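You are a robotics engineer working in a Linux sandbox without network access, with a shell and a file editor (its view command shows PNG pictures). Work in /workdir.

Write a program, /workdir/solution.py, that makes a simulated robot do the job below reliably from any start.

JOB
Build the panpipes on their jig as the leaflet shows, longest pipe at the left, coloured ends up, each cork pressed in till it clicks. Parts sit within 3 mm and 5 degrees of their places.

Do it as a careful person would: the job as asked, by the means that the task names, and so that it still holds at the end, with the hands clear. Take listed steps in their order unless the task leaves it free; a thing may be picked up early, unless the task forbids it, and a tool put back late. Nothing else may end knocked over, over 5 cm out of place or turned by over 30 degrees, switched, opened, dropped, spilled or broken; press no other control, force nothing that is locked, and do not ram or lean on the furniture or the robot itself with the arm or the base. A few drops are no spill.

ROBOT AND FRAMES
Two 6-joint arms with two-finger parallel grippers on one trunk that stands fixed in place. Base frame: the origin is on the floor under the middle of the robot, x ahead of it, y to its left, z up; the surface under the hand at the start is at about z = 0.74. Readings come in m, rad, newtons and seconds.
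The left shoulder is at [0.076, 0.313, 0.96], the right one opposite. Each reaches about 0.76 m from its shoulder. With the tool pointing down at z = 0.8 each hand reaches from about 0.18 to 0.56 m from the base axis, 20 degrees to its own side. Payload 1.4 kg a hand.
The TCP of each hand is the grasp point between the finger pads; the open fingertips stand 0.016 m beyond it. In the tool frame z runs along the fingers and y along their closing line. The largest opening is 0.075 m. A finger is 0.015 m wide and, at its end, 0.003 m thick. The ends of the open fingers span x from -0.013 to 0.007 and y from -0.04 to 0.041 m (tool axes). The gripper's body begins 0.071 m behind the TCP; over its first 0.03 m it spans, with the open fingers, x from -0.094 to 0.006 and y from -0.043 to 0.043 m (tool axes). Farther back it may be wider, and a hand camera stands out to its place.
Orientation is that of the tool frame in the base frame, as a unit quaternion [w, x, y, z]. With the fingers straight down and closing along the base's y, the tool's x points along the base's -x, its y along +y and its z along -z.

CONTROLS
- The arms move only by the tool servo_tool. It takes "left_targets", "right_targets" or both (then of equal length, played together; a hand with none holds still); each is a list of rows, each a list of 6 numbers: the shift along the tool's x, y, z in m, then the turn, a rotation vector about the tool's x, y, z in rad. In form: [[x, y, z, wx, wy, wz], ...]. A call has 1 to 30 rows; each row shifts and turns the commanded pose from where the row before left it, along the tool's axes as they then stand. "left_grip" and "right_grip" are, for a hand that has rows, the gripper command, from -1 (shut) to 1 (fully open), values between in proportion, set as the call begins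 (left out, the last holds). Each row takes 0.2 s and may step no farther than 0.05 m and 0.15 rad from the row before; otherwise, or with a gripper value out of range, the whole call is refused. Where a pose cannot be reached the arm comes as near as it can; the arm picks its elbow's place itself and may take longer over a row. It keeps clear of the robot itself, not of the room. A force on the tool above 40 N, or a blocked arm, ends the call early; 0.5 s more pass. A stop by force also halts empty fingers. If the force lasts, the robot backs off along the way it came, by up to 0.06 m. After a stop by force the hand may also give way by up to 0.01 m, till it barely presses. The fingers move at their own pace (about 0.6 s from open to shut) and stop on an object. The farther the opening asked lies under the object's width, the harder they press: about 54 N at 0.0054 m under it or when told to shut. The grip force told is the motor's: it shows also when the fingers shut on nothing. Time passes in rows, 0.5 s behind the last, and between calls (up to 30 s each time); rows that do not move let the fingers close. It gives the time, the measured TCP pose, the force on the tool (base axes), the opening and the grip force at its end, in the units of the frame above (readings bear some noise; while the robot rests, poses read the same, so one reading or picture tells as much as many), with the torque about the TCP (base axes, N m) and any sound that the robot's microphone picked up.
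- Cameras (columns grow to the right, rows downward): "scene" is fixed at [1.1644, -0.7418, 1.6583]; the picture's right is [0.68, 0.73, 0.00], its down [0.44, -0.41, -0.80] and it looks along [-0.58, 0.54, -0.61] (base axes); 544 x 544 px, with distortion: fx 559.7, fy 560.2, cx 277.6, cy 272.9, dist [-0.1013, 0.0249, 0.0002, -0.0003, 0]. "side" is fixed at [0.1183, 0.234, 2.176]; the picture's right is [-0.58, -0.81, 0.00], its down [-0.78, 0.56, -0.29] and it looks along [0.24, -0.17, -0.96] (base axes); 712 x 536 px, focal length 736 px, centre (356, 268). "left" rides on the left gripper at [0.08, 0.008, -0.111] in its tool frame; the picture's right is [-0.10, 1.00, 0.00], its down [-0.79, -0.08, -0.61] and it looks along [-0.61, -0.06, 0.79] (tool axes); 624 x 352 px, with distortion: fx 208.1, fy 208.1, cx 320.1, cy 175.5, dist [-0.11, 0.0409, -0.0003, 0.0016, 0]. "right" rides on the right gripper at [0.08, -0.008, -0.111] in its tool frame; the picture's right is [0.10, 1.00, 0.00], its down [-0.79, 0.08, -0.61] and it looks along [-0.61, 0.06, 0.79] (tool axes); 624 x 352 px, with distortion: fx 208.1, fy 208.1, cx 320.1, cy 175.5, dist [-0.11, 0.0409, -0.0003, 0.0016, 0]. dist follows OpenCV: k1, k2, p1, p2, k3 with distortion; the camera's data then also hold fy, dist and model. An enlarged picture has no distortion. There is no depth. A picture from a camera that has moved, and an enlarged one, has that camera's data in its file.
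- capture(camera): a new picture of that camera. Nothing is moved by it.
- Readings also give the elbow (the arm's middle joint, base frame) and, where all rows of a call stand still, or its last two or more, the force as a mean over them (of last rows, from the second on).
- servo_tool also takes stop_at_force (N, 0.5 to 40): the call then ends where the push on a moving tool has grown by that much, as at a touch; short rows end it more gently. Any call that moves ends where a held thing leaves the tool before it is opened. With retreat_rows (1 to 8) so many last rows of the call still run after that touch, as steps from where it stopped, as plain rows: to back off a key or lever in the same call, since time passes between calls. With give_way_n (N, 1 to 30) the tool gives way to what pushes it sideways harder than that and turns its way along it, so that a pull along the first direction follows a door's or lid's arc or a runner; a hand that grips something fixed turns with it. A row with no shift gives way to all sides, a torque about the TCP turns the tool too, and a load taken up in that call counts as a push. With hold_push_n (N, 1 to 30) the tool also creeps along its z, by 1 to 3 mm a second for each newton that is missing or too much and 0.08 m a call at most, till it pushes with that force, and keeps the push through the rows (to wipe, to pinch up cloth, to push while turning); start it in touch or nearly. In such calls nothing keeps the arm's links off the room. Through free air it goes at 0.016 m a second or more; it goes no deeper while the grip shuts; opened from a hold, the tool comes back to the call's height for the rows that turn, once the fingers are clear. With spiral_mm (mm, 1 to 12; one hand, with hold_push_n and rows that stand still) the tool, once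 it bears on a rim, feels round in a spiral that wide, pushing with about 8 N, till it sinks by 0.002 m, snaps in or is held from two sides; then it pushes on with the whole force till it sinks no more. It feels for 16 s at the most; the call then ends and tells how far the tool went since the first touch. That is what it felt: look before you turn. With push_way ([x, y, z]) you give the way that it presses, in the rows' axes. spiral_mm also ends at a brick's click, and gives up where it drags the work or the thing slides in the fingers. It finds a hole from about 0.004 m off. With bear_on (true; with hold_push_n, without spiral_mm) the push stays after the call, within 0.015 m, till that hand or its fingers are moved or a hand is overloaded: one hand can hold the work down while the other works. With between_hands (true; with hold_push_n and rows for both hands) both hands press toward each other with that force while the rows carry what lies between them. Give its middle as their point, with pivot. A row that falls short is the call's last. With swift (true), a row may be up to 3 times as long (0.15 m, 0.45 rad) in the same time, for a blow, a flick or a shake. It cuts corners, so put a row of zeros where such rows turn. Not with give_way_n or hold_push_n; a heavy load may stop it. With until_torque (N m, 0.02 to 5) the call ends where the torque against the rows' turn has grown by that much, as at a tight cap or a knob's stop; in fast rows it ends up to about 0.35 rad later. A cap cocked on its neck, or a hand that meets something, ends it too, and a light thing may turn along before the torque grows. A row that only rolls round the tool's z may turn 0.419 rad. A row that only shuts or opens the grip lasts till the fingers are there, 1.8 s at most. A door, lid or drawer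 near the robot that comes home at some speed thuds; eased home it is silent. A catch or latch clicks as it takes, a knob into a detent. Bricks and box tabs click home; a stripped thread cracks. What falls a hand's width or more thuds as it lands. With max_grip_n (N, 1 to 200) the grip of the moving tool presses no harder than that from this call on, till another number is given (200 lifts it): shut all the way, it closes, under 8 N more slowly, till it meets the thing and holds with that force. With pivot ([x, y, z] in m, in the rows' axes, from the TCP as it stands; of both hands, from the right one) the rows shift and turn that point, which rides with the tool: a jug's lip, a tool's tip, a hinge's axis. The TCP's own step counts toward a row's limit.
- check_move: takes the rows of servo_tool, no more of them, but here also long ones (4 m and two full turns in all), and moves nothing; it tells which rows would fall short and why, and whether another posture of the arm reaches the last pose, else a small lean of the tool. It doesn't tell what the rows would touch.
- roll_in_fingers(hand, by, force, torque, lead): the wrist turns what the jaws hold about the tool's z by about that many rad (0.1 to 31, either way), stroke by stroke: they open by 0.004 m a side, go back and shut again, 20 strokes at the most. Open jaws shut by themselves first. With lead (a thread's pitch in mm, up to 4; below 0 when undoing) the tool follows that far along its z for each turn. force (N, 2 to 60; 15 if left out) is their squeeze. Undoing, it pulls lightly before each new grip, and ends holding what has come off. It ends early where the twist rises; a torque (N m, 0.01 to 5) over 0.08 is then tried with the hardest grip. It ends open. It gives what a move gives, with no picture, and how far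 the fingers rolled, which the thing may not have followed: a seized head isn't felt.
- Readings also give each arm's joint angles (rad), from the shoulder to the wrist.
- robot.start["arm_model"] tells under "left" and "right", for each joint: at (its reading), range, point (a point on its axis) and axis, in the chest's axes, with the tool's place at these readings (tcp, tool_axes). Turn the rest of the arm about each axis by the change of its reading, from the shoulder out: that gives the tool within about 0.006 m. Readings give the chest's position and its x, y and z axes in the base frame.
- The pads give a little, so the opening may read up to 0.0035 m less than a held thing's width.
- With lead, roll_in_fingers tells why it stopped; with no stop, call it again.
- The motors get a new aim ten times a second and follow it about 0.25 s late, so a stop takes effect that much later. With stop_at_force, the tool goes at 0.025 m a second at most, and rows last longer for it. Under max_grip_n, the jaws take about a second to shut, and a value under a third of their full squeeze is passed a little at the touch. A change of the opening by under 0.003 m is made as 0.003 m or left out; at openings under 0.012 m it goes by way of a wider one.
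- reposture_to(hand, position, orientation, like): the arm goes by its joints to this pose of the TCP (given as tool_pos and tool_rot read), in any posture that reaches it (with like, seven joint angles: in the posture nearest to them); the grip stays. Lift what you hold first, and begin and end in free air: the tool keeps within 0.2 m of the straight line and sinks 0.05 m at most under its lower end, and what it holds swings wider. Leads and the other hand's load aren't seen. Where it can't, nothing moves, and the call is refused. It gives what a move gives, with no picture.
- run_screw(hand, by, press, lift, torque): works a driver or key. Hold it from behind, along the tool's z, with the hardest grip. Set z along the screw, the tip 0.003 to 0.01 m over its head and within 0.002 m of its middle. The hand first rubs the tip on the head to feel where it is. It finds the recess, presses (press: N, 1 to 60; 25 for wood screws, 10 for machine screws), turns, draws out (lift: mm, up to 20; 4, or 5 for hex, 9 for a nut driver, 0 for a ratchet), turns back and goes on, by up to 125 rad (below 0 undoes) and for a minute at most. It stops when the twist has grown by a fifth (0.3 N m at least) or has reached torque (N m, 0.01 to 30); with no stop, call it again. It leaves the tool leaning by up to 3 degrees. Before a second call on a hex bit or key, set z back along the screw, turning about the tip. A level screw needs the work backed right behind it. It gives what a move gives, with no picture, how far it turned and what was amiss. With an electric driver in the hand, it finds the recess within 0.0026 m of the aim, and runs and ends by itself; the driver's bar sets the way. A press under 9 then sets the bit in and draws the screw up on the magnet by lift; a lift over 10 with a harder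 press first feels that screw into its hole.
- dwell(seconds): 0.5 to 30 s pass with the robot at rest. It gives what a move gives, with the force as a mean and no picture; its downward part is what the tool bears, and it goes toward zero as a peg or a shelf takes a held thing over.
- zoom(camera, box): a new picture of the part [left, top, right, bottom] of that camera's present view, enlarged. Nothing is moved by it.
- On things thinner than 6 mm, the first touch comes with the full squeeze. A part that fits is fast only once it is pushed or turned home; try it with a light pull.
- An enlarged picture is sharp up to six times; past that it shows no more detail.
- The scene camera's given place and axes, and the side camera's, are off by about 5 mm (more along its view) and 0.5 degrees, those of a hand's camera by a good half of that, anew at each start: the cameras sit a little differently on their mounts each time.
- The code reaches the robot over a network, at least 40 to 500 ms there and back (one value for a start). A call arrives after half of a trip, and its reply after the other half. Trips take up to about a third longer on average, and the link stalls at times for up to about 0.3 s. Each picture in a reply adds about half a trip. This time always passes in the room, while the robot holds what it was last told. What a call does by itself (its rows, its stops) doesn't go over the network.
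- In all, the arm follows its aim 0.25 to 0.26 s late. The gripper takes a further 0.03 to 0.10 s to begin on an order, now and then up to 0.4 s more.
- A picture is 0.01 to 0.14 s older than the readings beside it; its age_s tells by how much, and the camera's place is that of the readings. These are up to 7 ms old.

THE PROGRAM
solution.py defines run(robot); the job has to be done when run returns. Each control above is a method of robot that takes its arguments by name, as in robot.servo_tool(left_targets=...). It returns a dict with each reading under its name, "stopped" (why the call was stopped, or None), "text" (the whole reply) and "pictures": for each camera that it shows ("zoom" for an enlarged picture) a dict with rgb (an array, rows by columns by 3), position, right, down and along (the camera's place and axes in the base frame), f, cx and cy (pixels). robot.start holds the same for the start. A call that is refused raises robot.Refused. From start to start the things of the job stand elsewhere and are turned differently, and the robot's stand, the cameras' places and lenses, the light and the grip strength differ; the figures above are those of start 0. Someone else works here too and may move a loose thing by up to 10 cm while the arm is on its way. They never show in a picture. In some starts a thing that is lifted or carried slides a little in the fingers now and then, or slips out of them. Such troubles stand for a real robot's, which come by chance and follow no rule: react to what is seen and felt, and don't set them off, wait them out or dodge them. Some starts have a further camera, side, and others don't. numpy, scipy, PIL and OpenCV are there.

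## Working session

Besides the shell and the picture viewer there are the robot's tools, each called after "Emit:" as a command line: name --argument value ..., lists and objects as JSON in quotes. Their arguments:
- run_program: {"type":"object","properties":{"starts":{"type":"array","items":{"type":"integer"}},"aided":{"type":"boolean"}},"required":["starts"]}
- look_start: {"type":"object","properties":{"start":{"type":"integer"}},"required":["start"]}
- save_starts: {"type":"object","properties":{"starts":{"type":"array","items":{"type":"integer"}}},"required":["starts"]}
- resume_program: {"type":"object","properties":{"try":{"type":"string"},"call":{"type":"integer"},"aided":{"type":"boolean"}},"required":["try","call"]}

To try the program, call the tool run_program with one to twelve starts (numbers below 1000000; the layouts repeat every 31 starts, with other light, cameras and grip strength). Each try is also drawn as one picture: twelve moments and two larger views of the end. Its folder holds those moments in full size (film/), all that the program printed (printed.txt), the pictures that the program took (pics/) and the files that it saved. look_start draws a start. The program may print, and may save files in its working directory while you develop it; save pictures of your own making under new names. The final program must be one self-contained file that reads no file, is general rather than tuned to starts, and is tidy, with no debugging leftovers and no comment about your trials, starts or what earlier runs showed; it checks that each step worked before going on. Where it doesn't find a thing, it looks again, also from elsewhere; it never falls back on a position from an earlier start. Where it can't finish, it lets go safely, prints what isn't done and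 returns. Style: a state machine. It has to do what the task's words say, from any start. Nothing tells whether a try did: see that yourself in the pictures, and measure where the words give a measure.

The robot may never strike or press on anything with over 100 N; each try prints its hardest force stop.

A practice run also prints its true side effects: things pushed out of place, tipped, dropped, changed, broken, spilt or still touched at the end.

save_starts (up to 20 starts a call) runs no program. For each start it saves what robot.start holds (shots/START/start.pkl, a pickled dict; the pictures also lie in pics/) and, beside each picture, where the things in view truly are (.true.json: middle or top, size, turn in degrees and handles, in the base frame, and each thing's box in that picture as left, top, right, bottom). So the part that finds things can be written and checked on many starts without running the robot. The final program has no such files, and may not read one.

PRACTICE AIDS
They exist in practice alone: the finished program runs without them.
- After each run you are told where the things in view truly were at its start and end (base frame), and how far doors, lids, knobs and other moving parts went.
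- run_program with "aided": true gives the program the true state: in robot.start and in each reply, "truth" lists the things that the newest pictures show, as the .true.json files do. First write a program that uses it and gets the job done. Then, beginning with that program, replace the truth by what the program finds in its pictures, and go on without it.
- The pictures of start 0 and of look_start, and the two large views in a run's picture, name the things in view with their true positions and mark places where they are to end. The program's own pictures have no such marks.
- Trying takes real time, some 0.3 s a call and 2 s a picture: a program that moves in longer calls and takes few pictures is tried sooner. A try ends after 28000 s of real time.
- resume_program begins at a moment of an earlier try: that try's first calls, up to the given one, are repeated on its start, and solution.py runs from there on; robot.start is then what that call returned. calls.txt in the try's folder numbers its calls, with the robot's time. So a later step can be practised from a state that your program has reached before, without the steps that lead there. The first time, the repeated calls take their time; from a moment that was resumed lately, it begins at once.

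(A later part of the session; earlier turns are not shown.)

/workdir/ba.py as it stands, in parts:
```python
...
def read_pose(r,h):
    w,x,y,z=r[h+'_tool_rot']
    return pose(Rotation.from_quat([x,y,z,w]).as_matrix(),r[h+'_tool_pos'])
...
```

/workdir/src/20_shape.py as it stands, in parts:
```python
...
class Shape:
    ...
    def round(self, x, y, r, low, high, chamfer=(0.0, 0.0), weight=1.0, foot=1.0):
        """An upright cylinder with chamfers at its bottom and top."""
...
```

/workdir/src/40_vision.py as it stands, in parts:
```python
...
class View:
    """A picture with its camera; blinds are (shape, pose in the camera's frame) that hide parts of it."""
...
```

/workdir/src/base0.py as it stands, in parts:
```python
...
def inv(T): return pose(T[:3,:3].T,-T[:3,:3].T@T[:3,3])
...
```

View /workdir/start0/pics/000_scene.png

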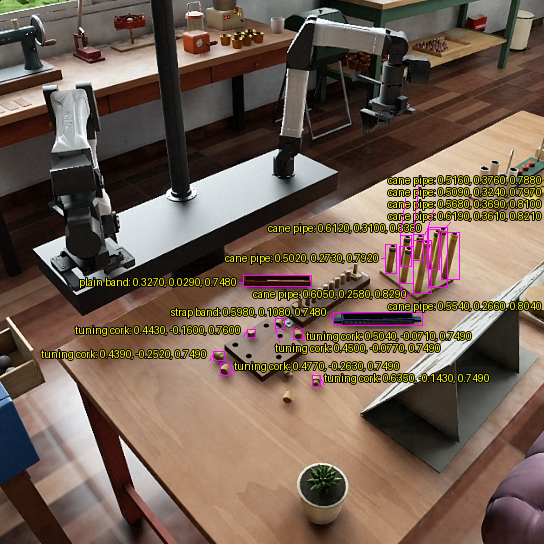

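```bash
cd /workdir; ls runs runs/*/ | head -80; ls v | head -100; cat exp.py; head -c 3000 shots/0/pics/000_scene.true.json
```

```text
runs:
003_start0
004_start5
005_start0
006_start0
007_start0
007_start31
007_start62

runs/003_start0/:
calls.txt
film
film.png
pics
printed.txt
solution.py

runs/004_start5/:
pics

runs/005_start0/:
calls.txt
film
film.png
pics
printed.txt
solution.py

runs/006_start0/:
calls.txt
film
film.png
log.pkl
pics
printed.txt
solution.py

runs/007_start0/:
log.pkl
pics
printed.txt
solution.py

runs/007_start31/:
calls.txt
film
film.png
log.pkl
pics
printed.txt
solution.py

runs/007_start62/:
log.pkl
pics
printed.txt
solution.py
a.png
b.png
c.png
d1.pkl
d2.pkl
truth.txt
def run(robot):
    b=Bot(robot)
    J=np.array([0.456,0.084,0.78])
    cam=b.start['pictures']['side']
    h='right'
    P=np.array([0.45,-0.25,1.0])
    v=unit(P-cam['position'])
    z=unit(np.array([1.,0,0])-v*v[0])
    for name,R in (('alongx',np.array([v,np.cross(z,v),z]).T),('alongy',np.array([np.cross(v,z),v,z]).T),('along-y',np.array([np.cross(-v,z),-v,z]).T)):
        T=pose(R,P)
        if ik(h,T) is None: print(name,'unreach'); continue
        b.jmove(h,T); b.line(h,T)
        for g in (1,-0.5):
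            b.servo(h,[[0]*6]*4,grip=g)
            b.zoom_at('side',P-z*0.12,2.7,name)
            b.zoom_at('side',P-z*0.035,6,name)
    b.servo(h,[[0]*6]*4,grip=1)
    rng=np.random.default_rng(0)
    for h in ('right','left'):
        s=1 if h=='right' else -1
        b.jmove(h,pose(tool_rot(0,20),[0.35,-0.15*s,1.0]))
        n=0
        while n<36:
            R=tool_rot(rng.uniform(-90,90)+30*s,rng.uniform(-15,60),rng.uniform(-30,30)); C=pose(R,[0,0,0])@CAM[h]
            d=unit(C[:3,2]-rng.uniform(0.1,0.35)*C[:3,1]+rng.uniform(-.3,.3)*C[:3,0])
            dist=rng.uniform(0.2,0.36)
            T=pose(R,J-d*dist-C[:3,3]); a=ik(h,T)
            if a is None or np.any(a<LO+0.08) or np.any(a>HI-0.08) or a[2]<0.45: continue
            pts=np.array([[0,0,0.016,1],[-0.094,0.08,-0.07,1],[-0.094,-0.08,-0.07,1],[0.09,0,-0.11,1],[-0.1,0,-0.17,1]])
            a0=joints(b.r,h); ok=True
            for t in np.linspace(0,1,10):
                Q=(pts@fk(h,a0+(a-a0)*t).T)[:,:3]
                if Q[:,2].min()<0.84 or Q[:,0].min()<0.22 or Q[:,0].max()>0.65 or np.any((Q[:,1]>0.2)&(Q[:,0]>0.42)&(Q[:,2]<0.96)) or np.abs(Q[:,1]).max()>0.33: ok=False
            if not ok: continue
            b.jmove(h,T); n+=1
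            b.zoom_at(h,J,dist*7.5,'jig')
        b.jmove(h,pose(tool_rot(0,20),[0.35,-0.15*s,1.0]))
        b.jmove(h,pose(tool_rot(0,0),[0.25,-0.45*s,1.0]))
{"time_s": 0.0, "things": [{"name": "plain band", "centre": [0.327, 0.029, 0.748], "size": [0.174, 0.027, 0.016], "yaw": 47.0, "tilt": 0, "foot_top_z": [0.74, 0.756], "box": [243, 275, 311, 286]}, {"name": "strap band", "centre": [0.598, 0.108, 0.748], "size": [0.214, 0.027, 0.016], "yaw": -131.0, "tilt": 0, "foot_top_z": [0.74, 0.756], "box": [333, 312, 422, 325]}, {"name": "cane pipe", "centre": [0.612, 0.31, 0.838], "size": [0.018, 0.018, 0.172], "yaw": -98.0, "tilt": 0, "foot_top_z": [0.752, 0.924], "box": [428, 227, 447, 287]}, {"name": "cane pipe", "centre": [0.605, 0.258, 0.829], "size": [0.018, 0.018, 0.154], "yaw": -98.0, "tilt": 0, "foot_top_z": [0.752, 0.906], "box": [413, 240, 431, 293]}, {"name": "cane pipe", "centre": [0.619, 0.361, 0.821], "size": [0.018, 0.018, 0.138], "yaw": -98.0, "tilt": 0, "foot_top_z": [0.752, 0.89], "box": [441, 232, 459, 279]}, {"name": "cane pipe", "centre": [0.568, 0.369, 0.81], "size": [0.018, 0.018, 0.117], "yaw": -98.0, "tilt": 0, "foot_top_z": [0.752, 0.869], "box": [427, 229, 439, 269]}, {"name": "cane pipe", "centre": [0.554, 0.266, 0.804], "size": [0.018, 0.018, 0.105], "yaw": -98.0, "tilt": 0, "foot_top_z": [0.752, 0.857], "box": [399, 246, 413, 283]}, {"name": "cane pipe", "centre": [0.509, 0.324, 0.797], "size": [0.018, 0.018, 0.09], "yaw": -98.0, "tilt": 0, "foot_top_z": [0.752, 0.842], "box": [400, 235, 411, 266]}, {"name": "cane pipe", "centre": [0.502, 0.273, 0.792], "size": [0.018, 0.018, 0.081], "yaw": -98.0, "tilt": 0, "foot_top_z": [0.752, 0.833], "box": [385, 244, 396, 273]}, {"name": "cane pipe", "centre": [0.516, 0.376, 0.788], "size": [0.018, 0.018, 0.073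], "yaw": -98.0, "tilt": 0, "foot_top_z": [0.752, 0.825], "box": [413, 234, 423, 260]}, {"name": "tuning cork", "centre": [0.45, -0.077, 0.749], "size": [0.018, 0.018, 0.022], "yaw": 116.0, "tilt": 90, "foot_top_z": [0.74, 0.758], "box": [275, 318, 284, 328]}, {"name": "tuning cork", "centre": [0.443, -0.16, 0.76], "size": [0.018, 0.018, 0.022], "yaw": -90.0, "tilt": 0, "foot_top_z": [0.749, 0.771], "box": [247, 329, 255, 337]}, {"name": "tuning cork", "centre": [0.439, -0.252, 0.749], "size": [0.018, 0.018, 0.022], "yaw": 9.0, "tilt": 90, "foot_top_z": [0.74, 0.758], "box": [213, 351, 224, 360]}, {"name": "tuning cork", "centre": [0.504, -0.071, 0.749], "size": [0.018, 0.018, 0.022], "yaw": 151.0, "tilt": 90, "foot_top_z": [0.74, 0.758], "box": [293, 329, 302, 339]}, {"name": "tuning cork", "centre": [0.477, -0.263, 0.749], "size": [0.018, 0.018, 0.022], "yaw": 122.0, "tilt": 90, "foot_top_z": [0.74, 0.758], "box": [220, 363, 230, 375]}, {"name": "tuning cork", "centre": [0.635, -0.143, 0.749], "size": [0.018, 0.018, 0.022], "yaw": -48.0, "tilt": 90, "foot_top_z": [0.74, 0.758], "box": [312, 375, 320, 386]}]}
```

```bash
cd /workdir; cat runs/003_start0/solution.py | tail -40; ls runs/003_start0/pics/*.png runs/005_start0/pics/*.png | xargs -n1 basename | tr '\n' ' '; cat v/truth.txt | head -40; python3 - <<'E'
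import pickle
d=pickle.load(open('shots/0/start.pkl','rb'))
print(d.keys()); print(d['text'][:3000]); print(d['arm_model'])
E
```

```text
import numpy as np, pickle
def run(robot):
    out={}
    def z(name,cam,box):
        r=robot.zoom(camera=cam,box=box)
        out[name]=r['pictures']
        print(name,{k:{a:(b if a!='rgb' else b.shape) for a,b in p.items()} for k,p in r['pictures'].items()})
        print(r['text'])
    z('l1','side',[80,90,220,250])
    z('l2','side',[190,20,330,180])
    z('l3','side',[140,60,260,180])
    z('jig','side',[250,245,390,365])
    z('corks','side',[345,145,475,275])
    z('pipes','side',[125,255,250,385])
    z('b1','side',[210,220,330,300])
    z('b2','side',[325,300,435,380])
    z('sjig','scene',[270,255,380,345])
    z('spipes','scene',[375,215,470,310])
    z('scorks','scene',[205,310,330,410])
    z('sb','scene',[325,290,430,345])
    z('sb2','scene',[235,255,320,305])
000_left.png 000_right.png 000_scene.png 000_side.png 001_zoom.png 002_zoom.png 003_zoom.png 004_zoom.png 005_zoom.png 006_zoom.png 007_zoom.png 008_zoom.png 009_zoom.png 010_zoom.png 011_zoom.png 012_zoom.png 013_zoom.png 000_left.png 000_right.png 000_scene.png 000_side.png 063_right.png 065_zoom.png 066_zoom.png START 0 ['side', 'scene', 'right', 'left']
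    cane pipe [0.502, 0.273, 0.792] [0.018, 0.018, 0.081] -98.0 0 [0.752, 0.833] {}
    cane pipe [0.509, 0.324, 0.797] [0.018, 0.018, 0.09] -98.0 0 [0.752, 0.842] {}
    cane pipe [0.516, 0.376, 0.788] [0.018, 0.018, 0.073] -98.0 0 [0.752, 0.825] {}
    cane pipe [0.554, 0.266, 0.804] [0.018, 0.018, 0.105] -98.0 0 [0.752, 0.857] {}
    cane pipe [0.568, 0.369, 0.81] [0.018, 0.018, 0.117] -98.0 0 [0.752, 0.869] {}
    cane pipe [0.605, 0.258, 0.829] [0.018, 0.018, 0.154] -98.0 0 [0.752, 0.906] {}
    cane pipe [0.612, 0.31, 0.838] [0.018, 0.018, 0.172] -98.0 0 [0.752, 0.924] {}
    cane pipe [0.619, 0.361, 0.821] [0.018, 0.018, 0.138] -98.0 0 [0.752, 0.89] {}
    plain band [0.327, 0.029, 0.748] [0.174, 0.027, 0.016] 47.0 0 [0.74, 0.756] {}
    strap band [0.598, 0.108, 0.748] [0.214, 0.027, 0.016] -131.0 0 [0.74, 0.756] {}
    tuning cork [0.439, -0.252, 0.749] [0.018, 0.018, 0.022] 9.0 90 [0.74, 0.758] {}
    tuning cork [0.443, -0.16, 0.76] [0.018, 0.018, 0.022] -90.0 0 [0.749, 0.771] {}
    tuning cork [0.45, -0.077, 0.749] [0.018, 0.018, 0.022] 116.0 90 [0.74, 0.758] {}
    tuning cork [0.477, -0.263, 0.749] [0.018, 0.018, 0.022] 122.0 90 [0.74, 0.758] {}
    tuning cork [0.504, -0.071, 0.749] [0.018, 0.018, 0.022] 151.0 90 [0.74, 0.758] {}
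    tuning cork [0.635, -0.143, 0.749] [0.018, 0.018, 0.022] -48.0 90 [0.74, 0.758] {}
START 1 ['side', 'scene', 'right', 'left']
    cane pipe [0.438, 0.296, 0.788] [0.018, 0.018, 0.073] -87.0 0 [0.752, 0.825] {}
    cane pipe [0.44, 0.244, 0.797] [0.018, 0.018, 0.09] -87.0 0 [0.752, 0.842] {}
    cane pipe [0.443, 0.192, 0.792] [0.018, 0.018, 0.081] -87.0 0 [0.752, 0.833] {}
    cane pipe [0.49, 0.299, 0.81] [0.018, 0.018, 0.117] -87.0 0 [0.752, 0.869] {}
    cane pipe [0.495, 0.195, 0.804] [0.018, 0.018, 0.105] -87.0 0 [0.752, 0.857] {}
    cane pipe [0.542, 0.302, 0.821] [0.018, 0.018, 0.138] -87.0 0 [0.752, 0.89] {}
    cane pipe [0.544, 0.25, 0.838] [0.018, 0.018, 0.172] -87.0 0 [0.752, 0.924] {}
    cane pipe [0.547, 0.198, 0.829] [0.018, 0.018, 0.154] -87.0 0 [0.752, 0.906] {}
    plain band [0.288, -0.011, 0.748] [0.174, 0.027, 0.016] 68.0 0 [0.74, 0.756] {}
    strap band [0.596, 0.03, 0.748] [0.214, 0.027, 0.016] 92.0 0 [0.74, 0.756] {}
    tuning cork [0.394, -0.245, 0.749] [0.018, 0.018, 0.022] -131.0 90 [0.74, 0.758] {}
    tuning cork [0.395, -0.163, 0.749] [0.018, 0.018, 0.022] 5.0 90 [0.739, 0.759] {}
    tuning cork [0.417, -0.336, 0.749] [0.018, 0.018, 0.022] -88.0 90 [0.738, 0.759] {}
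    tuning cork [0.48, -0.343, 0.749] [0.018, 0.018, 0.022] 33.0 90 [0.74, 0.758] {}
    tuning cork [0.501, -0.168, 0.749] [0.018, 0.018, 0.022] 37.0 90 [0.74, 0.758] {}
    tuning cork [0.608, -0.181, 0.749] [0.018, 0.018, 0.022] -128.0 90 [0.74, 0.758] {}
START 2 ['side', 'scene', 'right', 'left']
    cane pipe [0.493, 0.223, 0.792] [0.018, 0.018, 0.081] -90.0 0 [0.752, 0.833] {}
    cane pipe [0.493, 0.275, 0.797] [0.018, 0.018, 0.09] -90.0 0 [0.752, 0.842] {}
    cane pipe [0.493, 0.327, 0.788] [0.018, 0.018, 0.073] -90.0 0 [0.752, 0.825] {}
    cane pipe [0.545, 0.223, 0.804] [0.018, 0.018, 0.105] -90.0 0 [0.752, 0.857] {}
    cane pipe [0.545, 0.327, 0.81] [0.018, 0.018, 0.117] -90.0 0 [0.752, 0.869] {}
dict_keys(['stopped', 'text', 'clock', 'left_tool_pos', 'left_tool_rot', 'left_ft_force', 'left_ft_torque', 'left_finger_gap', 'left_finger_force', 'left_joint angles', 'left_elbow', 'right_tool_pos', 'right_tool_rot', 'right_ft_force', 'right_ft_torque', 'right_finger_gap', 'right_finger_force', 'right_joint angles', 'right_elbow', 'chest position', 'chest axes', 'pictures', 'arm_model'])
clock: 0.0
left_tool_pos: [0.2424, 0.4827, 1.0184]
left_tool_rot: [0.001, 0.0, 1.0, 0.004]
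left_ft_force: [-1.2, 0.6, 0.0]
left_ft_torque: [0.02, -0.02, 0.0]
left_finger_gap: 0.075
left_finger_force: 0.0
left_joint angles: [-0.677, 0.075, 0.0, 1.595, 1.466, 1.576, -0.675]
left_elbow: [0.091, 0.325, 1.2231]
right_tool_pos: [0.2761, -0.4379, 0.9801]
right_tool_rot: [0.0, 0.001, 1.0, -0.003]
right_ft_force: [-0.5, -0.3, -0.5]
right_ft_torque: [-0.02, 0.01, 0.02]
right_finger_gap: 0.075
right_finger_force: 0.0
right_joint angles: [-0.483, 0.082, 0.0, 1.74, 1.316, 1.578, -0.482]
right_elbow: [0.0971, -0.319, 1.2229]
chest position: [0.0, 0.0001, 0.96]
chest axes: [[1.0, -0.0004, 0.0], [0.0004, 1.0, 0.0], [0.0, 0.0, 1.0]]
{'left': {'at': [-0.67736, 0.07453, 0.0, 1.59488, 1.4659, 1.57516, -0.67614], 'range': [[-2.58309, 3.01942], [-1.53589, 2.05949], [0.0, 0.0], [0.03491, 3.05433], [-1.53589, 1.53589], [0.03491, 3.10669], [-2.05949, 2.05949]], 'point': [[0.06, 0.3, -0.0409], [0.0756, 0.3125, 0.0], [0.0756, 0.3125, 0.0], [0.0909, 0.3248, 0.2633], [0.2855, 0.4813, 0.2989], [0.3166, 0.5064, 0.2251], [0.2859, 0.4819, 0.1896]], 'axis': [[0.0, 0.0, -1.0], [-0.6268, 0.7792, 0.0], [0.0, 0.0, 0.0], [-0.6268, 0.7792, 0.0], [-0.6268, 0.7792, 0.0], [0.7792, 0.6268, 0.0062], [-0.0021, -0.0073, 1.0]], 'slides': [False, False, False, False, False, False, False], 'tcp': [0.2422, 0.4828, 0.0585], 'tool_axes': [[-1.0, -0.0013, -0.0021], [-0.0013, 1.0, 0.0073], [0.0021, 0.0073, -1.0]]}, 'right': {'at': [-0.48328, 0.08168, 0.0, 1.74062, 1.31563, 1.57708, -0.48154], 'range': [[-2.58309, 3.01942], [-1.53589, 2.05949], [0.0, 0.0], [0.03491, 3.05433], [-1.53589, 1.53589], [0.03491, 3.10669], [-2.05949, 2.05949]], 'point': [[0.06, -0.3, -0.0409], [0.0777, -0.3093, 0.0], [0.0777, -0.3093, 0.0], [0.0968, -0.3193, 0.2631], [0.3201, -0.4365, 0.2603], [0.3553, -0.455, 0.1864], [0.3204, -0.4369, 0.151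]], 'axis': [[0.0, 0.0, 1.0], [0.4646, 0.8855, 0.0], [0.0, 0.0, 0.0], [0.4646, 0.8855, 0.0], [0.4646, 0.8855, 0.0], [-0.8855, 0.4646, -0.0037], [0.0004, -0.0073, -1.0]], 'slides': [False, False, False, False, False, False, False], 'tcp': [0.2764, -0.4378, 0.02], 'tool_axes': [[-1.0, 0.0016, -0.0004], [0.0016, 1.0, -0.0073], [0.0004, -0.0073, -1.0]]}}
```

```bash
cd /workdir; cat ortho.py kinfit.py ba.py mont.py
```

```text
import numpy as np,cv2
def project(pic,P):
    P=np.asarray(P,float)
    d=P-np.asarray(pic['position'])
    z=d@np.asarray(pic['along']); x=d@np.asarray(pic['right'])/z; y=d@np.asarray(pic['down'])/z
    if 'dist' in pic:
        k1,k2,p1,p2,k3=pic['dist']; r2=x*x+y*y; g=1+k1*r2+k2*r2*r2+k3*r2**3
        x,y=x*g+2*p1*x*y+p2*(r2+2*x*x),y*g+p1*(r2+2*y*y)+2*p2*x*y
    return np.stack([pic['cx']+pic['f']*x,pic['cy']+pic.get('fy',pic['f'])*y],-1)
def ortho(pic,z=0.745,xr=(0.15,0.85),yr=(-0.45,0.6),res=0.002):
    xs=np.arange(xr[1],xr[0],-res); ys=np.arange(yr[1],yr[0],-res)
    X,Y=np.meshgrid(xs,ys,indexing='ij')
    uv=project(pic,np.stack([X,Y,0*X+z],-1)).astype(np.float32)
    return cv2.remap(pic['rgb'],uv[...,0]-0.5,uv[...,1]-0.5,cv2.INTER_CUBIC)
from ba import *
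data=pickle.load(open('v/d2.pkl','rb'))
J0=flat_pose(0.456,0.084,0.74,0)
def feats(h,q,dq):
    fr=link_poses(h,q); tool=fr[-1]; cols={}
    masses=[(1,[0,0,0.13],1.4),(2,[0.12,0,0.05],1.0),(3,[0.07,0,0.04],0.45),(4,[0.03,0,0],0.4),(5,[0.08,0,0],0.75)]
    for j in range(6):
        A=adjoint(inv(tool)@fr[j]); ax=A[:,3:]@JOINT_AXES[j]
        cols[f'off{j}']=(ax,1.5*DEG)
        tq=sum(np.cross(apply(fr[i],c)-fr[j][:3,3],[0,0,-9.81*m]) for i,c,m in masses if i>=j)
        tl=fr[j][:3,:3].T@tq; tau=tl@JOINT_AXES[j]
        if j>0: cols[f'grav{j}']=(ax*tau,0.3*DEG if j<3 else 1*DEG)
        if j>0: cols[f'gsgn{j}']=(ax*np.tanh(tau/0.05),0.3*DEG)
        cols[f'gain{j}']=(ax*q[j],0.5*DEG)
        cols[f'sin{j}']=(ax*np.sin(2*q[j]),0.2*DEG); cols[f'cos{j}']=(ax*np.cos(2*q[j]),0.2*DEG)
        cols[f'back{j}']=(ax*np.sign(dq[j]),0.3*DEG)
        for k in range(6): cols[f'geo{j}_{k}']=(A[:,k],1*MM if k<3 else 0.3*DEG)
        cols[f'flex{j}']=(A[:,3:]@(tl-tau*JOINT_AXES[j]),0.2*DEG)
    for k in range(6): cols[f'eye{k}']=(adjoint(shift([0.08,0,-0.111]))[:,k],4*MM if k<3 else 1*DEG)
    A=adjoint(inv(tool)@J0)
    for k,sd in ((0,5*MM),(1,5*MM),(2,1*MM),(5,0.5*DEG)): cols[f'jig{k}']=(A[:,k],sd)
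    return cols
def go(groups,show=False):
  out=[]
  for run in ('007_start31','007_start0','007_start62'):
    for h in HANDS:
        D=[d for d in data if d['run']==run and d['log']['cam']==h]
        if len(D)<20: continue
        prev=None; rows=[]
        for d in D:
            q=joint_angles(h,d['tool'])[0]; dq=q-prev if prev is not None else 0*q; prev=q
            if d['share']<0.75: continue
            c={k:v for k,v in feats(h,q,dq).items() if k.rstrip('0123456789_') in groups}
            e=to_step(inv(d['tool'])@J0@inv(d['T'])@d['tool'])
            C=carry_spread(np.linalg.inv(d['info']),inv(d['tool'])@d['T'])*0.3+spread(0.3,0.07)
            rows.append((np.array([v[0] for v in c.values()]).T,e,np.linalg.inv(C),d))
        sd=np.array([v[1] for v in c.values()]); H=np.diag(sd**-2.)+sum(A.T@W@A for A,e,W,d in rows); b=sum(A.T@W@e for A,e,W,d in rows)
        x=np.linalg.solve(H,b)
        # leave-one-out residuals, at the jig
        res=np.array([adjoint(inv(d['T']@shift([0,0,0.04]))@d['tool'])@(e-A@np.linalg.solve(H-A.T@W@A,b-A.T@W@e)) for A,e,W,d in rows])/U
        print('  ',run,h,len(rows),'LOO rms',np.sqrt((res**2).mean(0)).round(2))
        if show: print('     ',' '.join(f'{k}={xx/(MM if (k[:3] in("eye","jig","geo") and int(k[-1])<3) else DEG):.2f}' for k,xx in zip(c,x) if k[:3]!='geo'))
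for g,sh in ((['off','eye','jig'],1),(['off','eye','jig','grav'],0),(['off','eye','jig','back'],0),(['off','eye','jig','gain'],0),(['off','eye','jig','geo'],0),(['off','eye','jig','grav','back'],1),(['off','eye','jig','grav','back','gsgn','flex'],1),(['off','eye','jig','grav','back','gsgn','flex','gain','sin','cos','geo'],0)):
    print(g); go(g,sh)
from dev import *
def bundle(make,g,free,data,widths=(3,2,1.5,1,1,0.9),show=True,gprior=1.0):
    """data: list of dict(view,T,cov,anchor,others)"""
    g=dict(g); g0=dict(g)
    for width in widths:
        S=make(g); alts=[]
        for k in free:
            for e in (0.01,-0.01):
                A=make({**g,k:g[k]+e})
                if len(A.edges)==len(S.edges): alts.append((A,e)); break
        H=np.eye(len(free))/gprior**2; b=np.array([g0[k]-g[k] for k in free])/gprior**2; shares=[]
        for d in data:
            v=d['view']
            F=refine(S,d['T'],[v],d['cov'],d.get('others',()),anchor=d['anchor'],widths=(width,width)); d['T']=F.pose; d['fit']=F
            o=Outline(v,S,F.pose,d.get('others',()))
            if len(o.index)<10: continue
            off,st=o.peaks(int(3*width)+1); found,sure=match_edges(off,st,np.zeros(len(off)),width)
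            eye=apply(inv(F.pose),v.pose[:3,3])
            Jg=np.array([((v.project(apply(F.pose,A.outline(eye)[0][o.index]))[0]-o.pixels)*o.normals).sum(1)/e for A,e in alts]).T
            Jg[np.abs(Jg)>40]=0
            w=o.weights*min(1,60/o.weights.sum())*sure/(0.6*width)**2; Jp=o.slopes; K=np.linalg.inv(d['cov'])
            Hp=Jp.T@(Jp*w[:,None])+K; Hpg=Jp.T@(Jg*w[:,None]); bp=Jp.T@(w*found)-K@to_step(inv(d['anchor'])@F.pose)
            H+=Jg.T@(Jg*w[:,None])-Hpg.T@np.linalg.solve(Hp,Hpg); b+=Jg.T@(w*found)-Hpg.T@np.linalg.solve(Hp,bp); shares.append(F.share)
        dg=np.linalg.solve(H,b)*1.3
        for k,x in zip(free,dg): g[k]+=x
        if show: print(width,round(np.mean(shares),3),'max step',np.abs(dg).max().round(2))
    print('dict('+','.join(f'{k}={g[k]:.2f}' for k in g)+')')
    return g
def read_pose(r,h):
    w,x,y,z=r[h+'_tool_rot']
    return pose(Rotation.from_quat([x,y,z,w]).as_matrix(),r[h+'_tool_pos'])
U=np.r_[MM,MM,MM,DEG,DEG,DEG]
import sys,cv2,numpy as np
def mont(files,cols,out,scale=1.0,label=True):
    ims=[cv2.imread(f) if isinstance(f,str) else f for f in files]
    ims=[cv2.resize(i,None,fx=scale,fy=scale,interpolation=cv2.INTER_AREA if scale<1 else cv2.INTER_CUBIC) for i in ims]
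    h=max(i.shape[0] for i in ims); w=max(i.shape[1] for i in ims)
    rows=(len(ims)+cols-1)//cols
    M=np.zeros((rows*h,cols*w,3),np.uint8)
    for k,i in enumerate(ims):
        if label and isinstance(files[k],str):
            i=i.copy(); cv2.putText(i,files[k].split('/')[-1][:-4],(3,14),0,0.5,(0,255,0),1)
        M[k//cols*h:k//cols*h+i.shape[0],k%cols*w:k%cols*w+i.shape[1]]=i
    cv2.imwrite(out,M)
if __name__=='__main__':
    mont(sys.argv[4:],int(sys.argv[2]),sys.argv[1],float(sys.argv[3]))
```

```bash
cd /workdir; python3 mont.py v/a.png 3 0.8 runs/003_start0/pics/00{1,2,4,5,6,9}_zoom.png; python3 mont.py v/b.png 2 1 runs/005_start0/pics/06{3_right,5_zoom,6_zoom}.png start0/pics/000_left.png; python3 mont.py v/c.png 3 0.7 runs/007_start31/pics/00{5,6,8,9}_zoom.png runs/006_start0/pics/0{55,58}_zoom.png; ls runs/006_start0/pics/*.png | xargs -n1 basename | tr '\n' ' '
```

```text
000_left.png 000_right.png 000_scene.png 000_side.png 005_zoom.png 008_zoom.png 011_zoom.png 015_zoom.png 018_zoom.png 022_zoom.png 025_zoom.png 029_zoom.png 035_zoom.png 038_zoom.png 042_zoom.png 045_zoom.png 049_zoom.png 055_zoom.png 056_zoom.png 058_zoom.png 059_zoom.png 062_zoom.png 063_zoom.png 065_zoom.png 066_zoom.png 068_zoom.png 069_zoom.png 072_zoom.png 073_zoom.png 075_zoom.png 076_zoom.png 
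```

View /workdir/v/a.png

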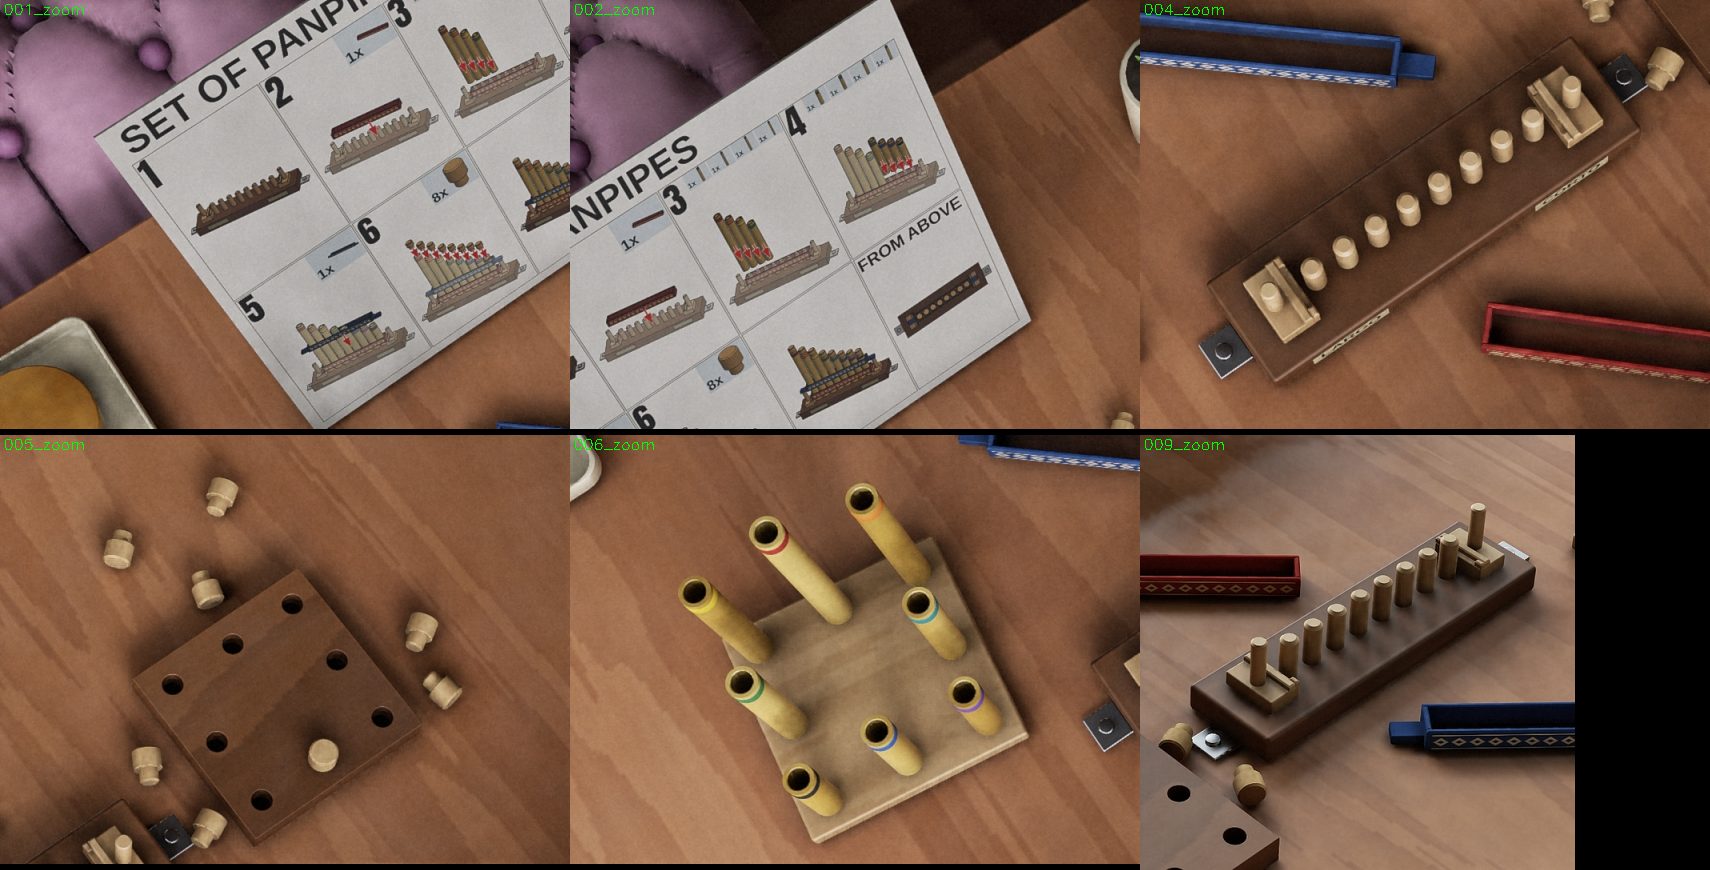

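View /workdir/v/b.png

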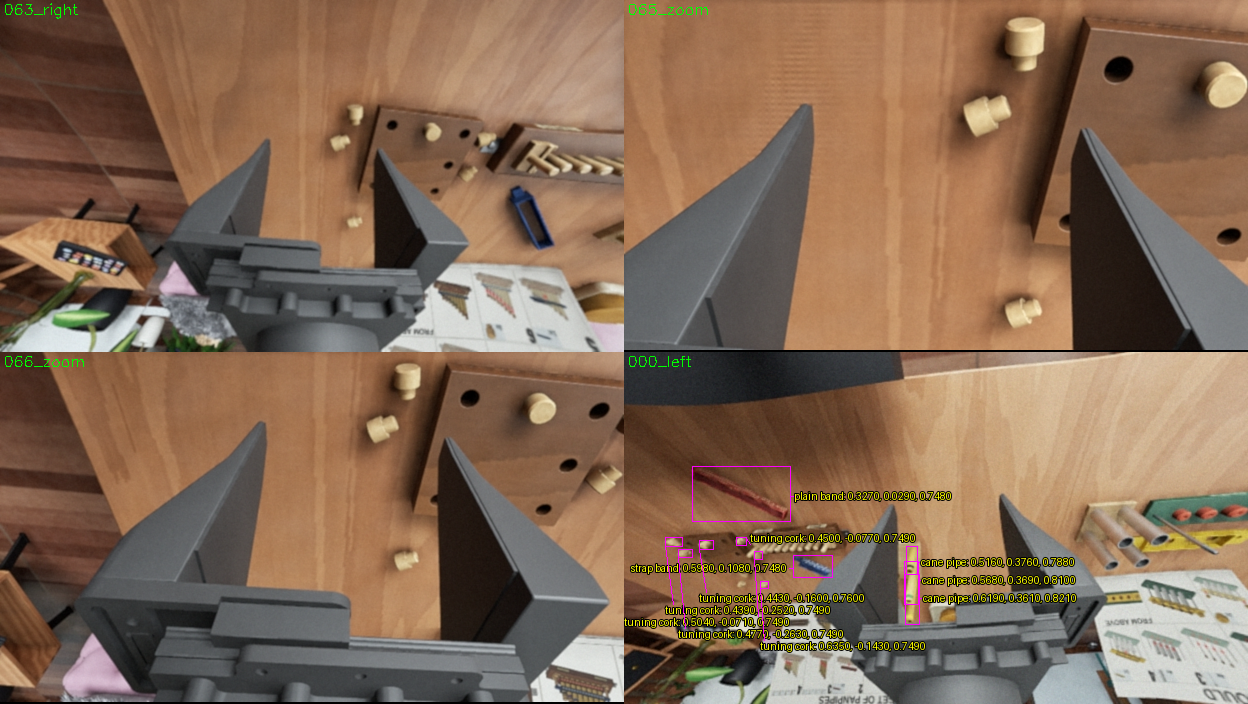

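View /workdir/v/c.png

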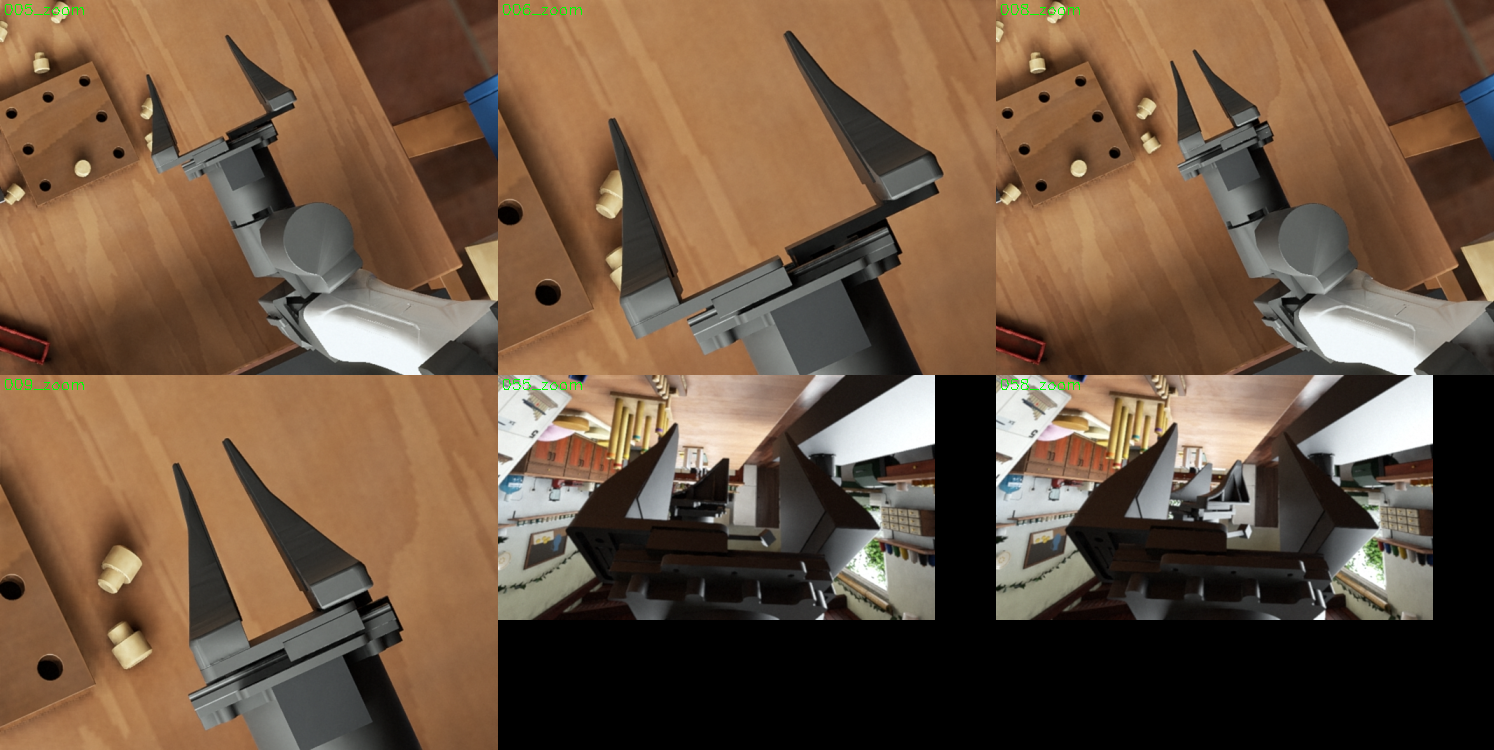

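```bash
cd /workdir; python3 mont.py v/a.png 3 1 runs/006_start0/pics/0{56,59,63,65,66,68,69,73,76}_zoom.png; tail -30 runs/006_start0/solution.py
```

```text
    look(h,0,35,0.25,J,1.6,off=0.35)
    look(h,70,0,0.25,J+[0,-0.05,0],2,off=0.3)
    look(h,70,-20,0.25,J+[0,-0.05,0],2,off=0.3)
    K=np.array([0.49,-0.16,0.755])
    look(h,0,0,0.25,K,2,off=0.3)
    look(h,10,-10,0.25,K,2,off=0.3)
    look(h,-30,20,0.2,np.array([0.439,-0.252,0.749]),6,off=0.3)
    look(h,40,20,0.2,np.array([0.45,-0.077,0.749]),6,off=0.3)
    b.jmove(h,pose(tool_rot(0,0),[0.3,-0.35,0.95]))
    h='left'
    b.jmove(h,pose(tool_rot(0,0),[0.3,0.15,1.0]))
    look(h,0,0,0.28,J,1.7,off=0.25)
    look(h,-20,15,0.22,J,1.5,off=0.25)
    look(h,-50,30,0.2,J+[0,0.05,0],2.5,off=0.3)
    look(h,0,35,0.25,J,1.6,off=0.35)
    look(h,-70,0,0.25,J+[0,0.0,0],2,off=0.3)
    b.jmove(h,pose(tool_rot(0,0),[0.3,0.15,1.0]))
    look(h,0,10,0.33,np.array([0.56,0.32,0.84]),1.7,off=0.3)
    # gripper seen by the other hand and the fixed cameras
    b.jmove('left',pose(tool_rot(0,0),[0.33,0.15,0.93]))
    b.jmove('right',pose(tool_rot(90,45),[0.33,-0.1,0.95]))
    for az in (0,-45,-90):
        b.jmove('left',pose(tool_rot(az,0),[0.33,0.15,0.93]))
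        P=b.T('left')[:3,3]
        b.zoom_at('right',P+[0,0,0.06],1.5,'grip')
        b.zoom_at('scene',P+[0,0,0.08],3,'grip')
    for g in (1,0,-0.5,-1):
        b.servo('left',[[0]*6]*4,grip=g); print(g,b.r['left_finger_gap'])
        b.zoom_at('left',P,3,'fingers')
        b.zoom_at('right',P,6,'grip')
```

View /workdir/v/a.png

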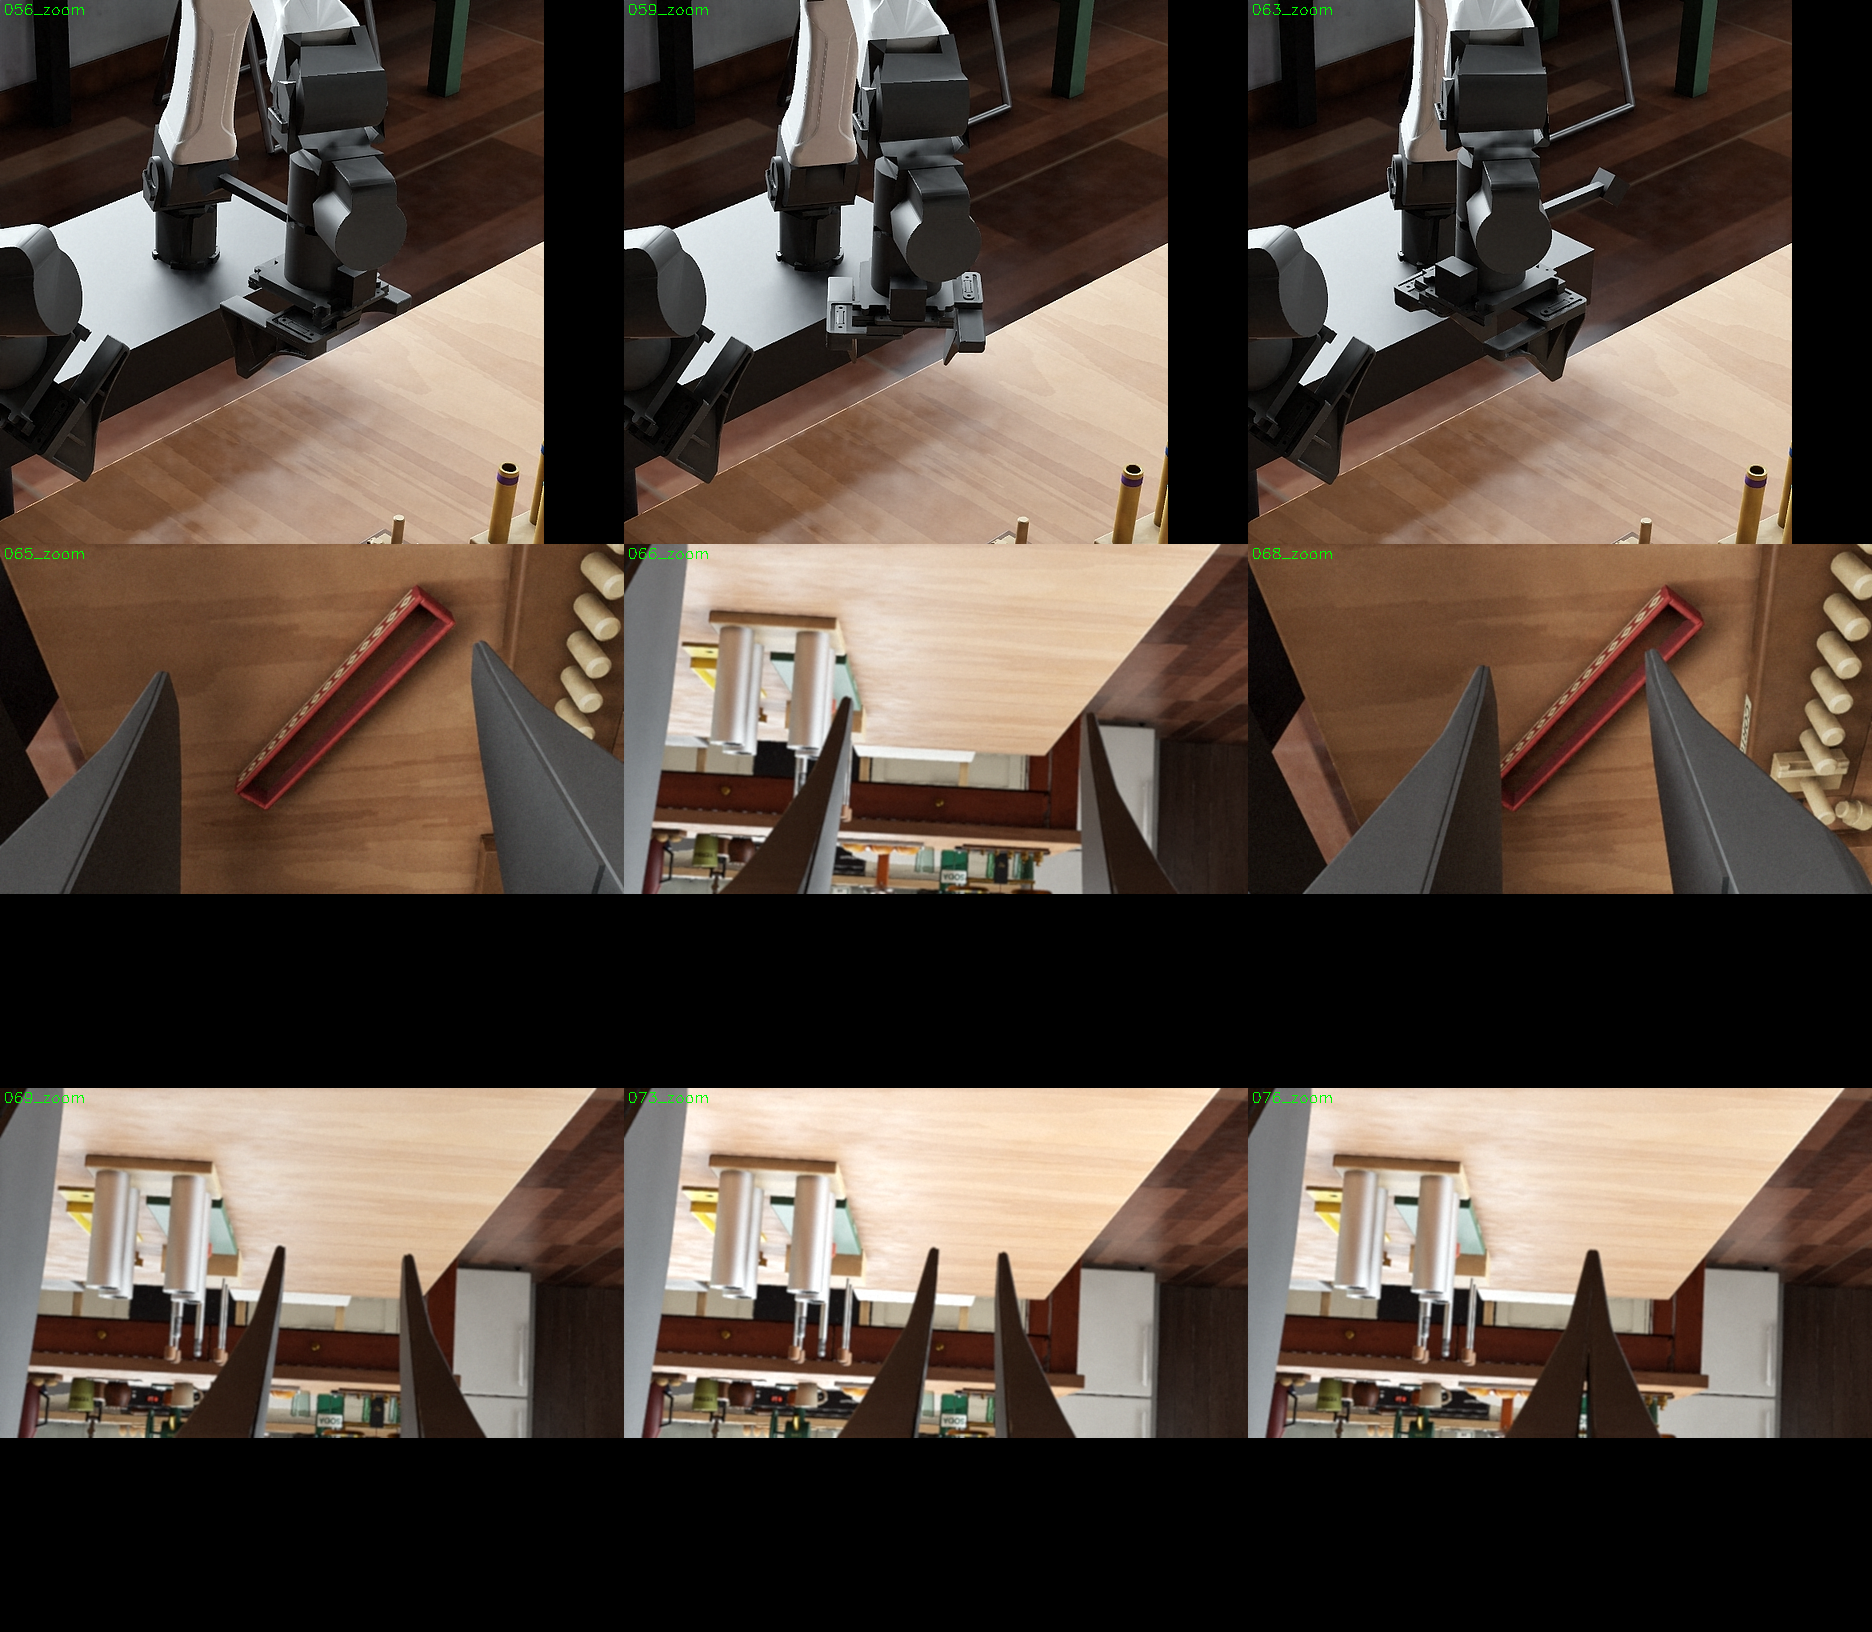

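```bash
cd /workdir; cat > t.py <<'E'
from ba import *
ims=[]
for s in range(0,31,3):
    d=pickle.load(open(f'shots/{s}/start.pkl','rb'))
    for h in HANDS:
        v=View(d['pictures'][h]); X=inv(read_pose(d,h))@v.pose
        print(s,h,X[:3,3]*1000,X[:3,2],round(v.f,1),v.centre,np.round(v.lens,3)[:2],v.size)
E
python3 t.py; python3 mont.py v/a.png 4 0.8 shots/{1,4,7,10,13,16,19,22}/pics/000_scene.png
```

```text
0 left [  79.876    7.797 -112.201] [-0.609 -0.061  0.791] 208.1 [319.6 175. ] [-0.11   0.041] [624 352]
0 right [  79.686   -7.428 -111.358] [-0.61   0.057  0.79 ] 208.1 [319.6 175. ] [-0.11   0.041] [624 352]
3 left [  79.772    7.513 -111.745] [-0.609 -0.062  0.791] 208.1 [319.6 175. ] [-0.11   0.041] [624 352]
3 right [  79.356   -7.953 -111.566] [-0.61   0.057  0.791] 208.1 [319.6 175. ] [-0.11   0.041] [624 352]
6 left [  79.897    7.618 -112.184] [-0.609 -0.06   0.791] 208.1 [319.6 175. ] [-0.11   0.041] [624 352]
6 right [  79.595   -7.509 -111.286] [-0.609  0.06   0.791] 208.1 [319.6 175. ] [-0.11   0.041] [624 352]
9 left [  79.745    7.591 -111.981] [-0.61  -0.059  0.79 ] 208.1 [319.6 175. ] [-0.11   0.041] [624 352]
9 right [  79.396   -7.41  -111.487] [-0.609  0.059  0.791] 208.1 [319.6 175. ] [-0.11   0.041] [624 352]
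12 left [  80.324    7.896 -111.88 ] [-0.61  -0.059  0.79 ] 208.1 [319.6 175. ] [-0.11   0.041] [624 352]
12 right [  79.572   -7.711 -111.543] [-0.609  0.059  0.791] 208.1 [319.6 175. ] [-0.11   0.041] [624 352]
15 left [  79.737    7.384 -112.552] [-0.609 -0.058  0.791] 208.1 [319.6 175. ] [-0.11   0.041] [624 352]
15 right [  79.595   -7.612 -111.585] [-0.609  0.061  0.791] 208.1 [319.6 175. ] [-0.11   0.041] [624 352]
18 left [  79.971    7.817 -112.142] [-0.609 -0.059  0.791] 208.1 [319.6 175. ] [-0.11   0.041] [624 352]
18 right [  79.273   -7.434 -111.633] [-0.608  0.06   0.791] 208.1 [319.6 175. ] [-0.11   0.041] [624 352]
21 left [  79.786    7.555 -111.944] [-0.61  -0.061  0.79 ] 208.1 [319.6 175. ] [-0.11   0.041] [624 352]
21 right [  79.773   -7.409 -111.246] [-0.61   0.058  0.79 ] 208.1 [319.6 175. ] [-0.11   0.041] [624 352]
24 left [  79.785    7.855 -111.941] [-0.608 -0.059  0.791] 208.1 [319.6 175. ] [-0.11   0.041] [624 352]
24 right [  79.286   -7.575 -111.631] [-0.608  0.06   0.792] 208.1 [319.6 175. ] [-0.11   0.041] [624 352]
27 left [  79.605    7.43  -112.23 ] [-0.61  -0.059  0.79 ] 208.1 [319.6 175. ] [-0.11   0.041] [624 352]
27 right [  79.896   -7.412 -111.486] [-0.611  0.06   0.79 ] 208.1 [319.6 175. ] [-0.11   0.041] [624 352]
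30 left [  79.708    7.676 -112.226] [-0.611 -0.058  0.79 ] 208.1 [319.6 175. ] [-0.11   0.041] [624 352]
30 right [  80.009   -7.577 -111.571] [-0.612  0.061  0.789] 208.1 [319.6 175. ] [-0.11   0.041] [624 352]
```

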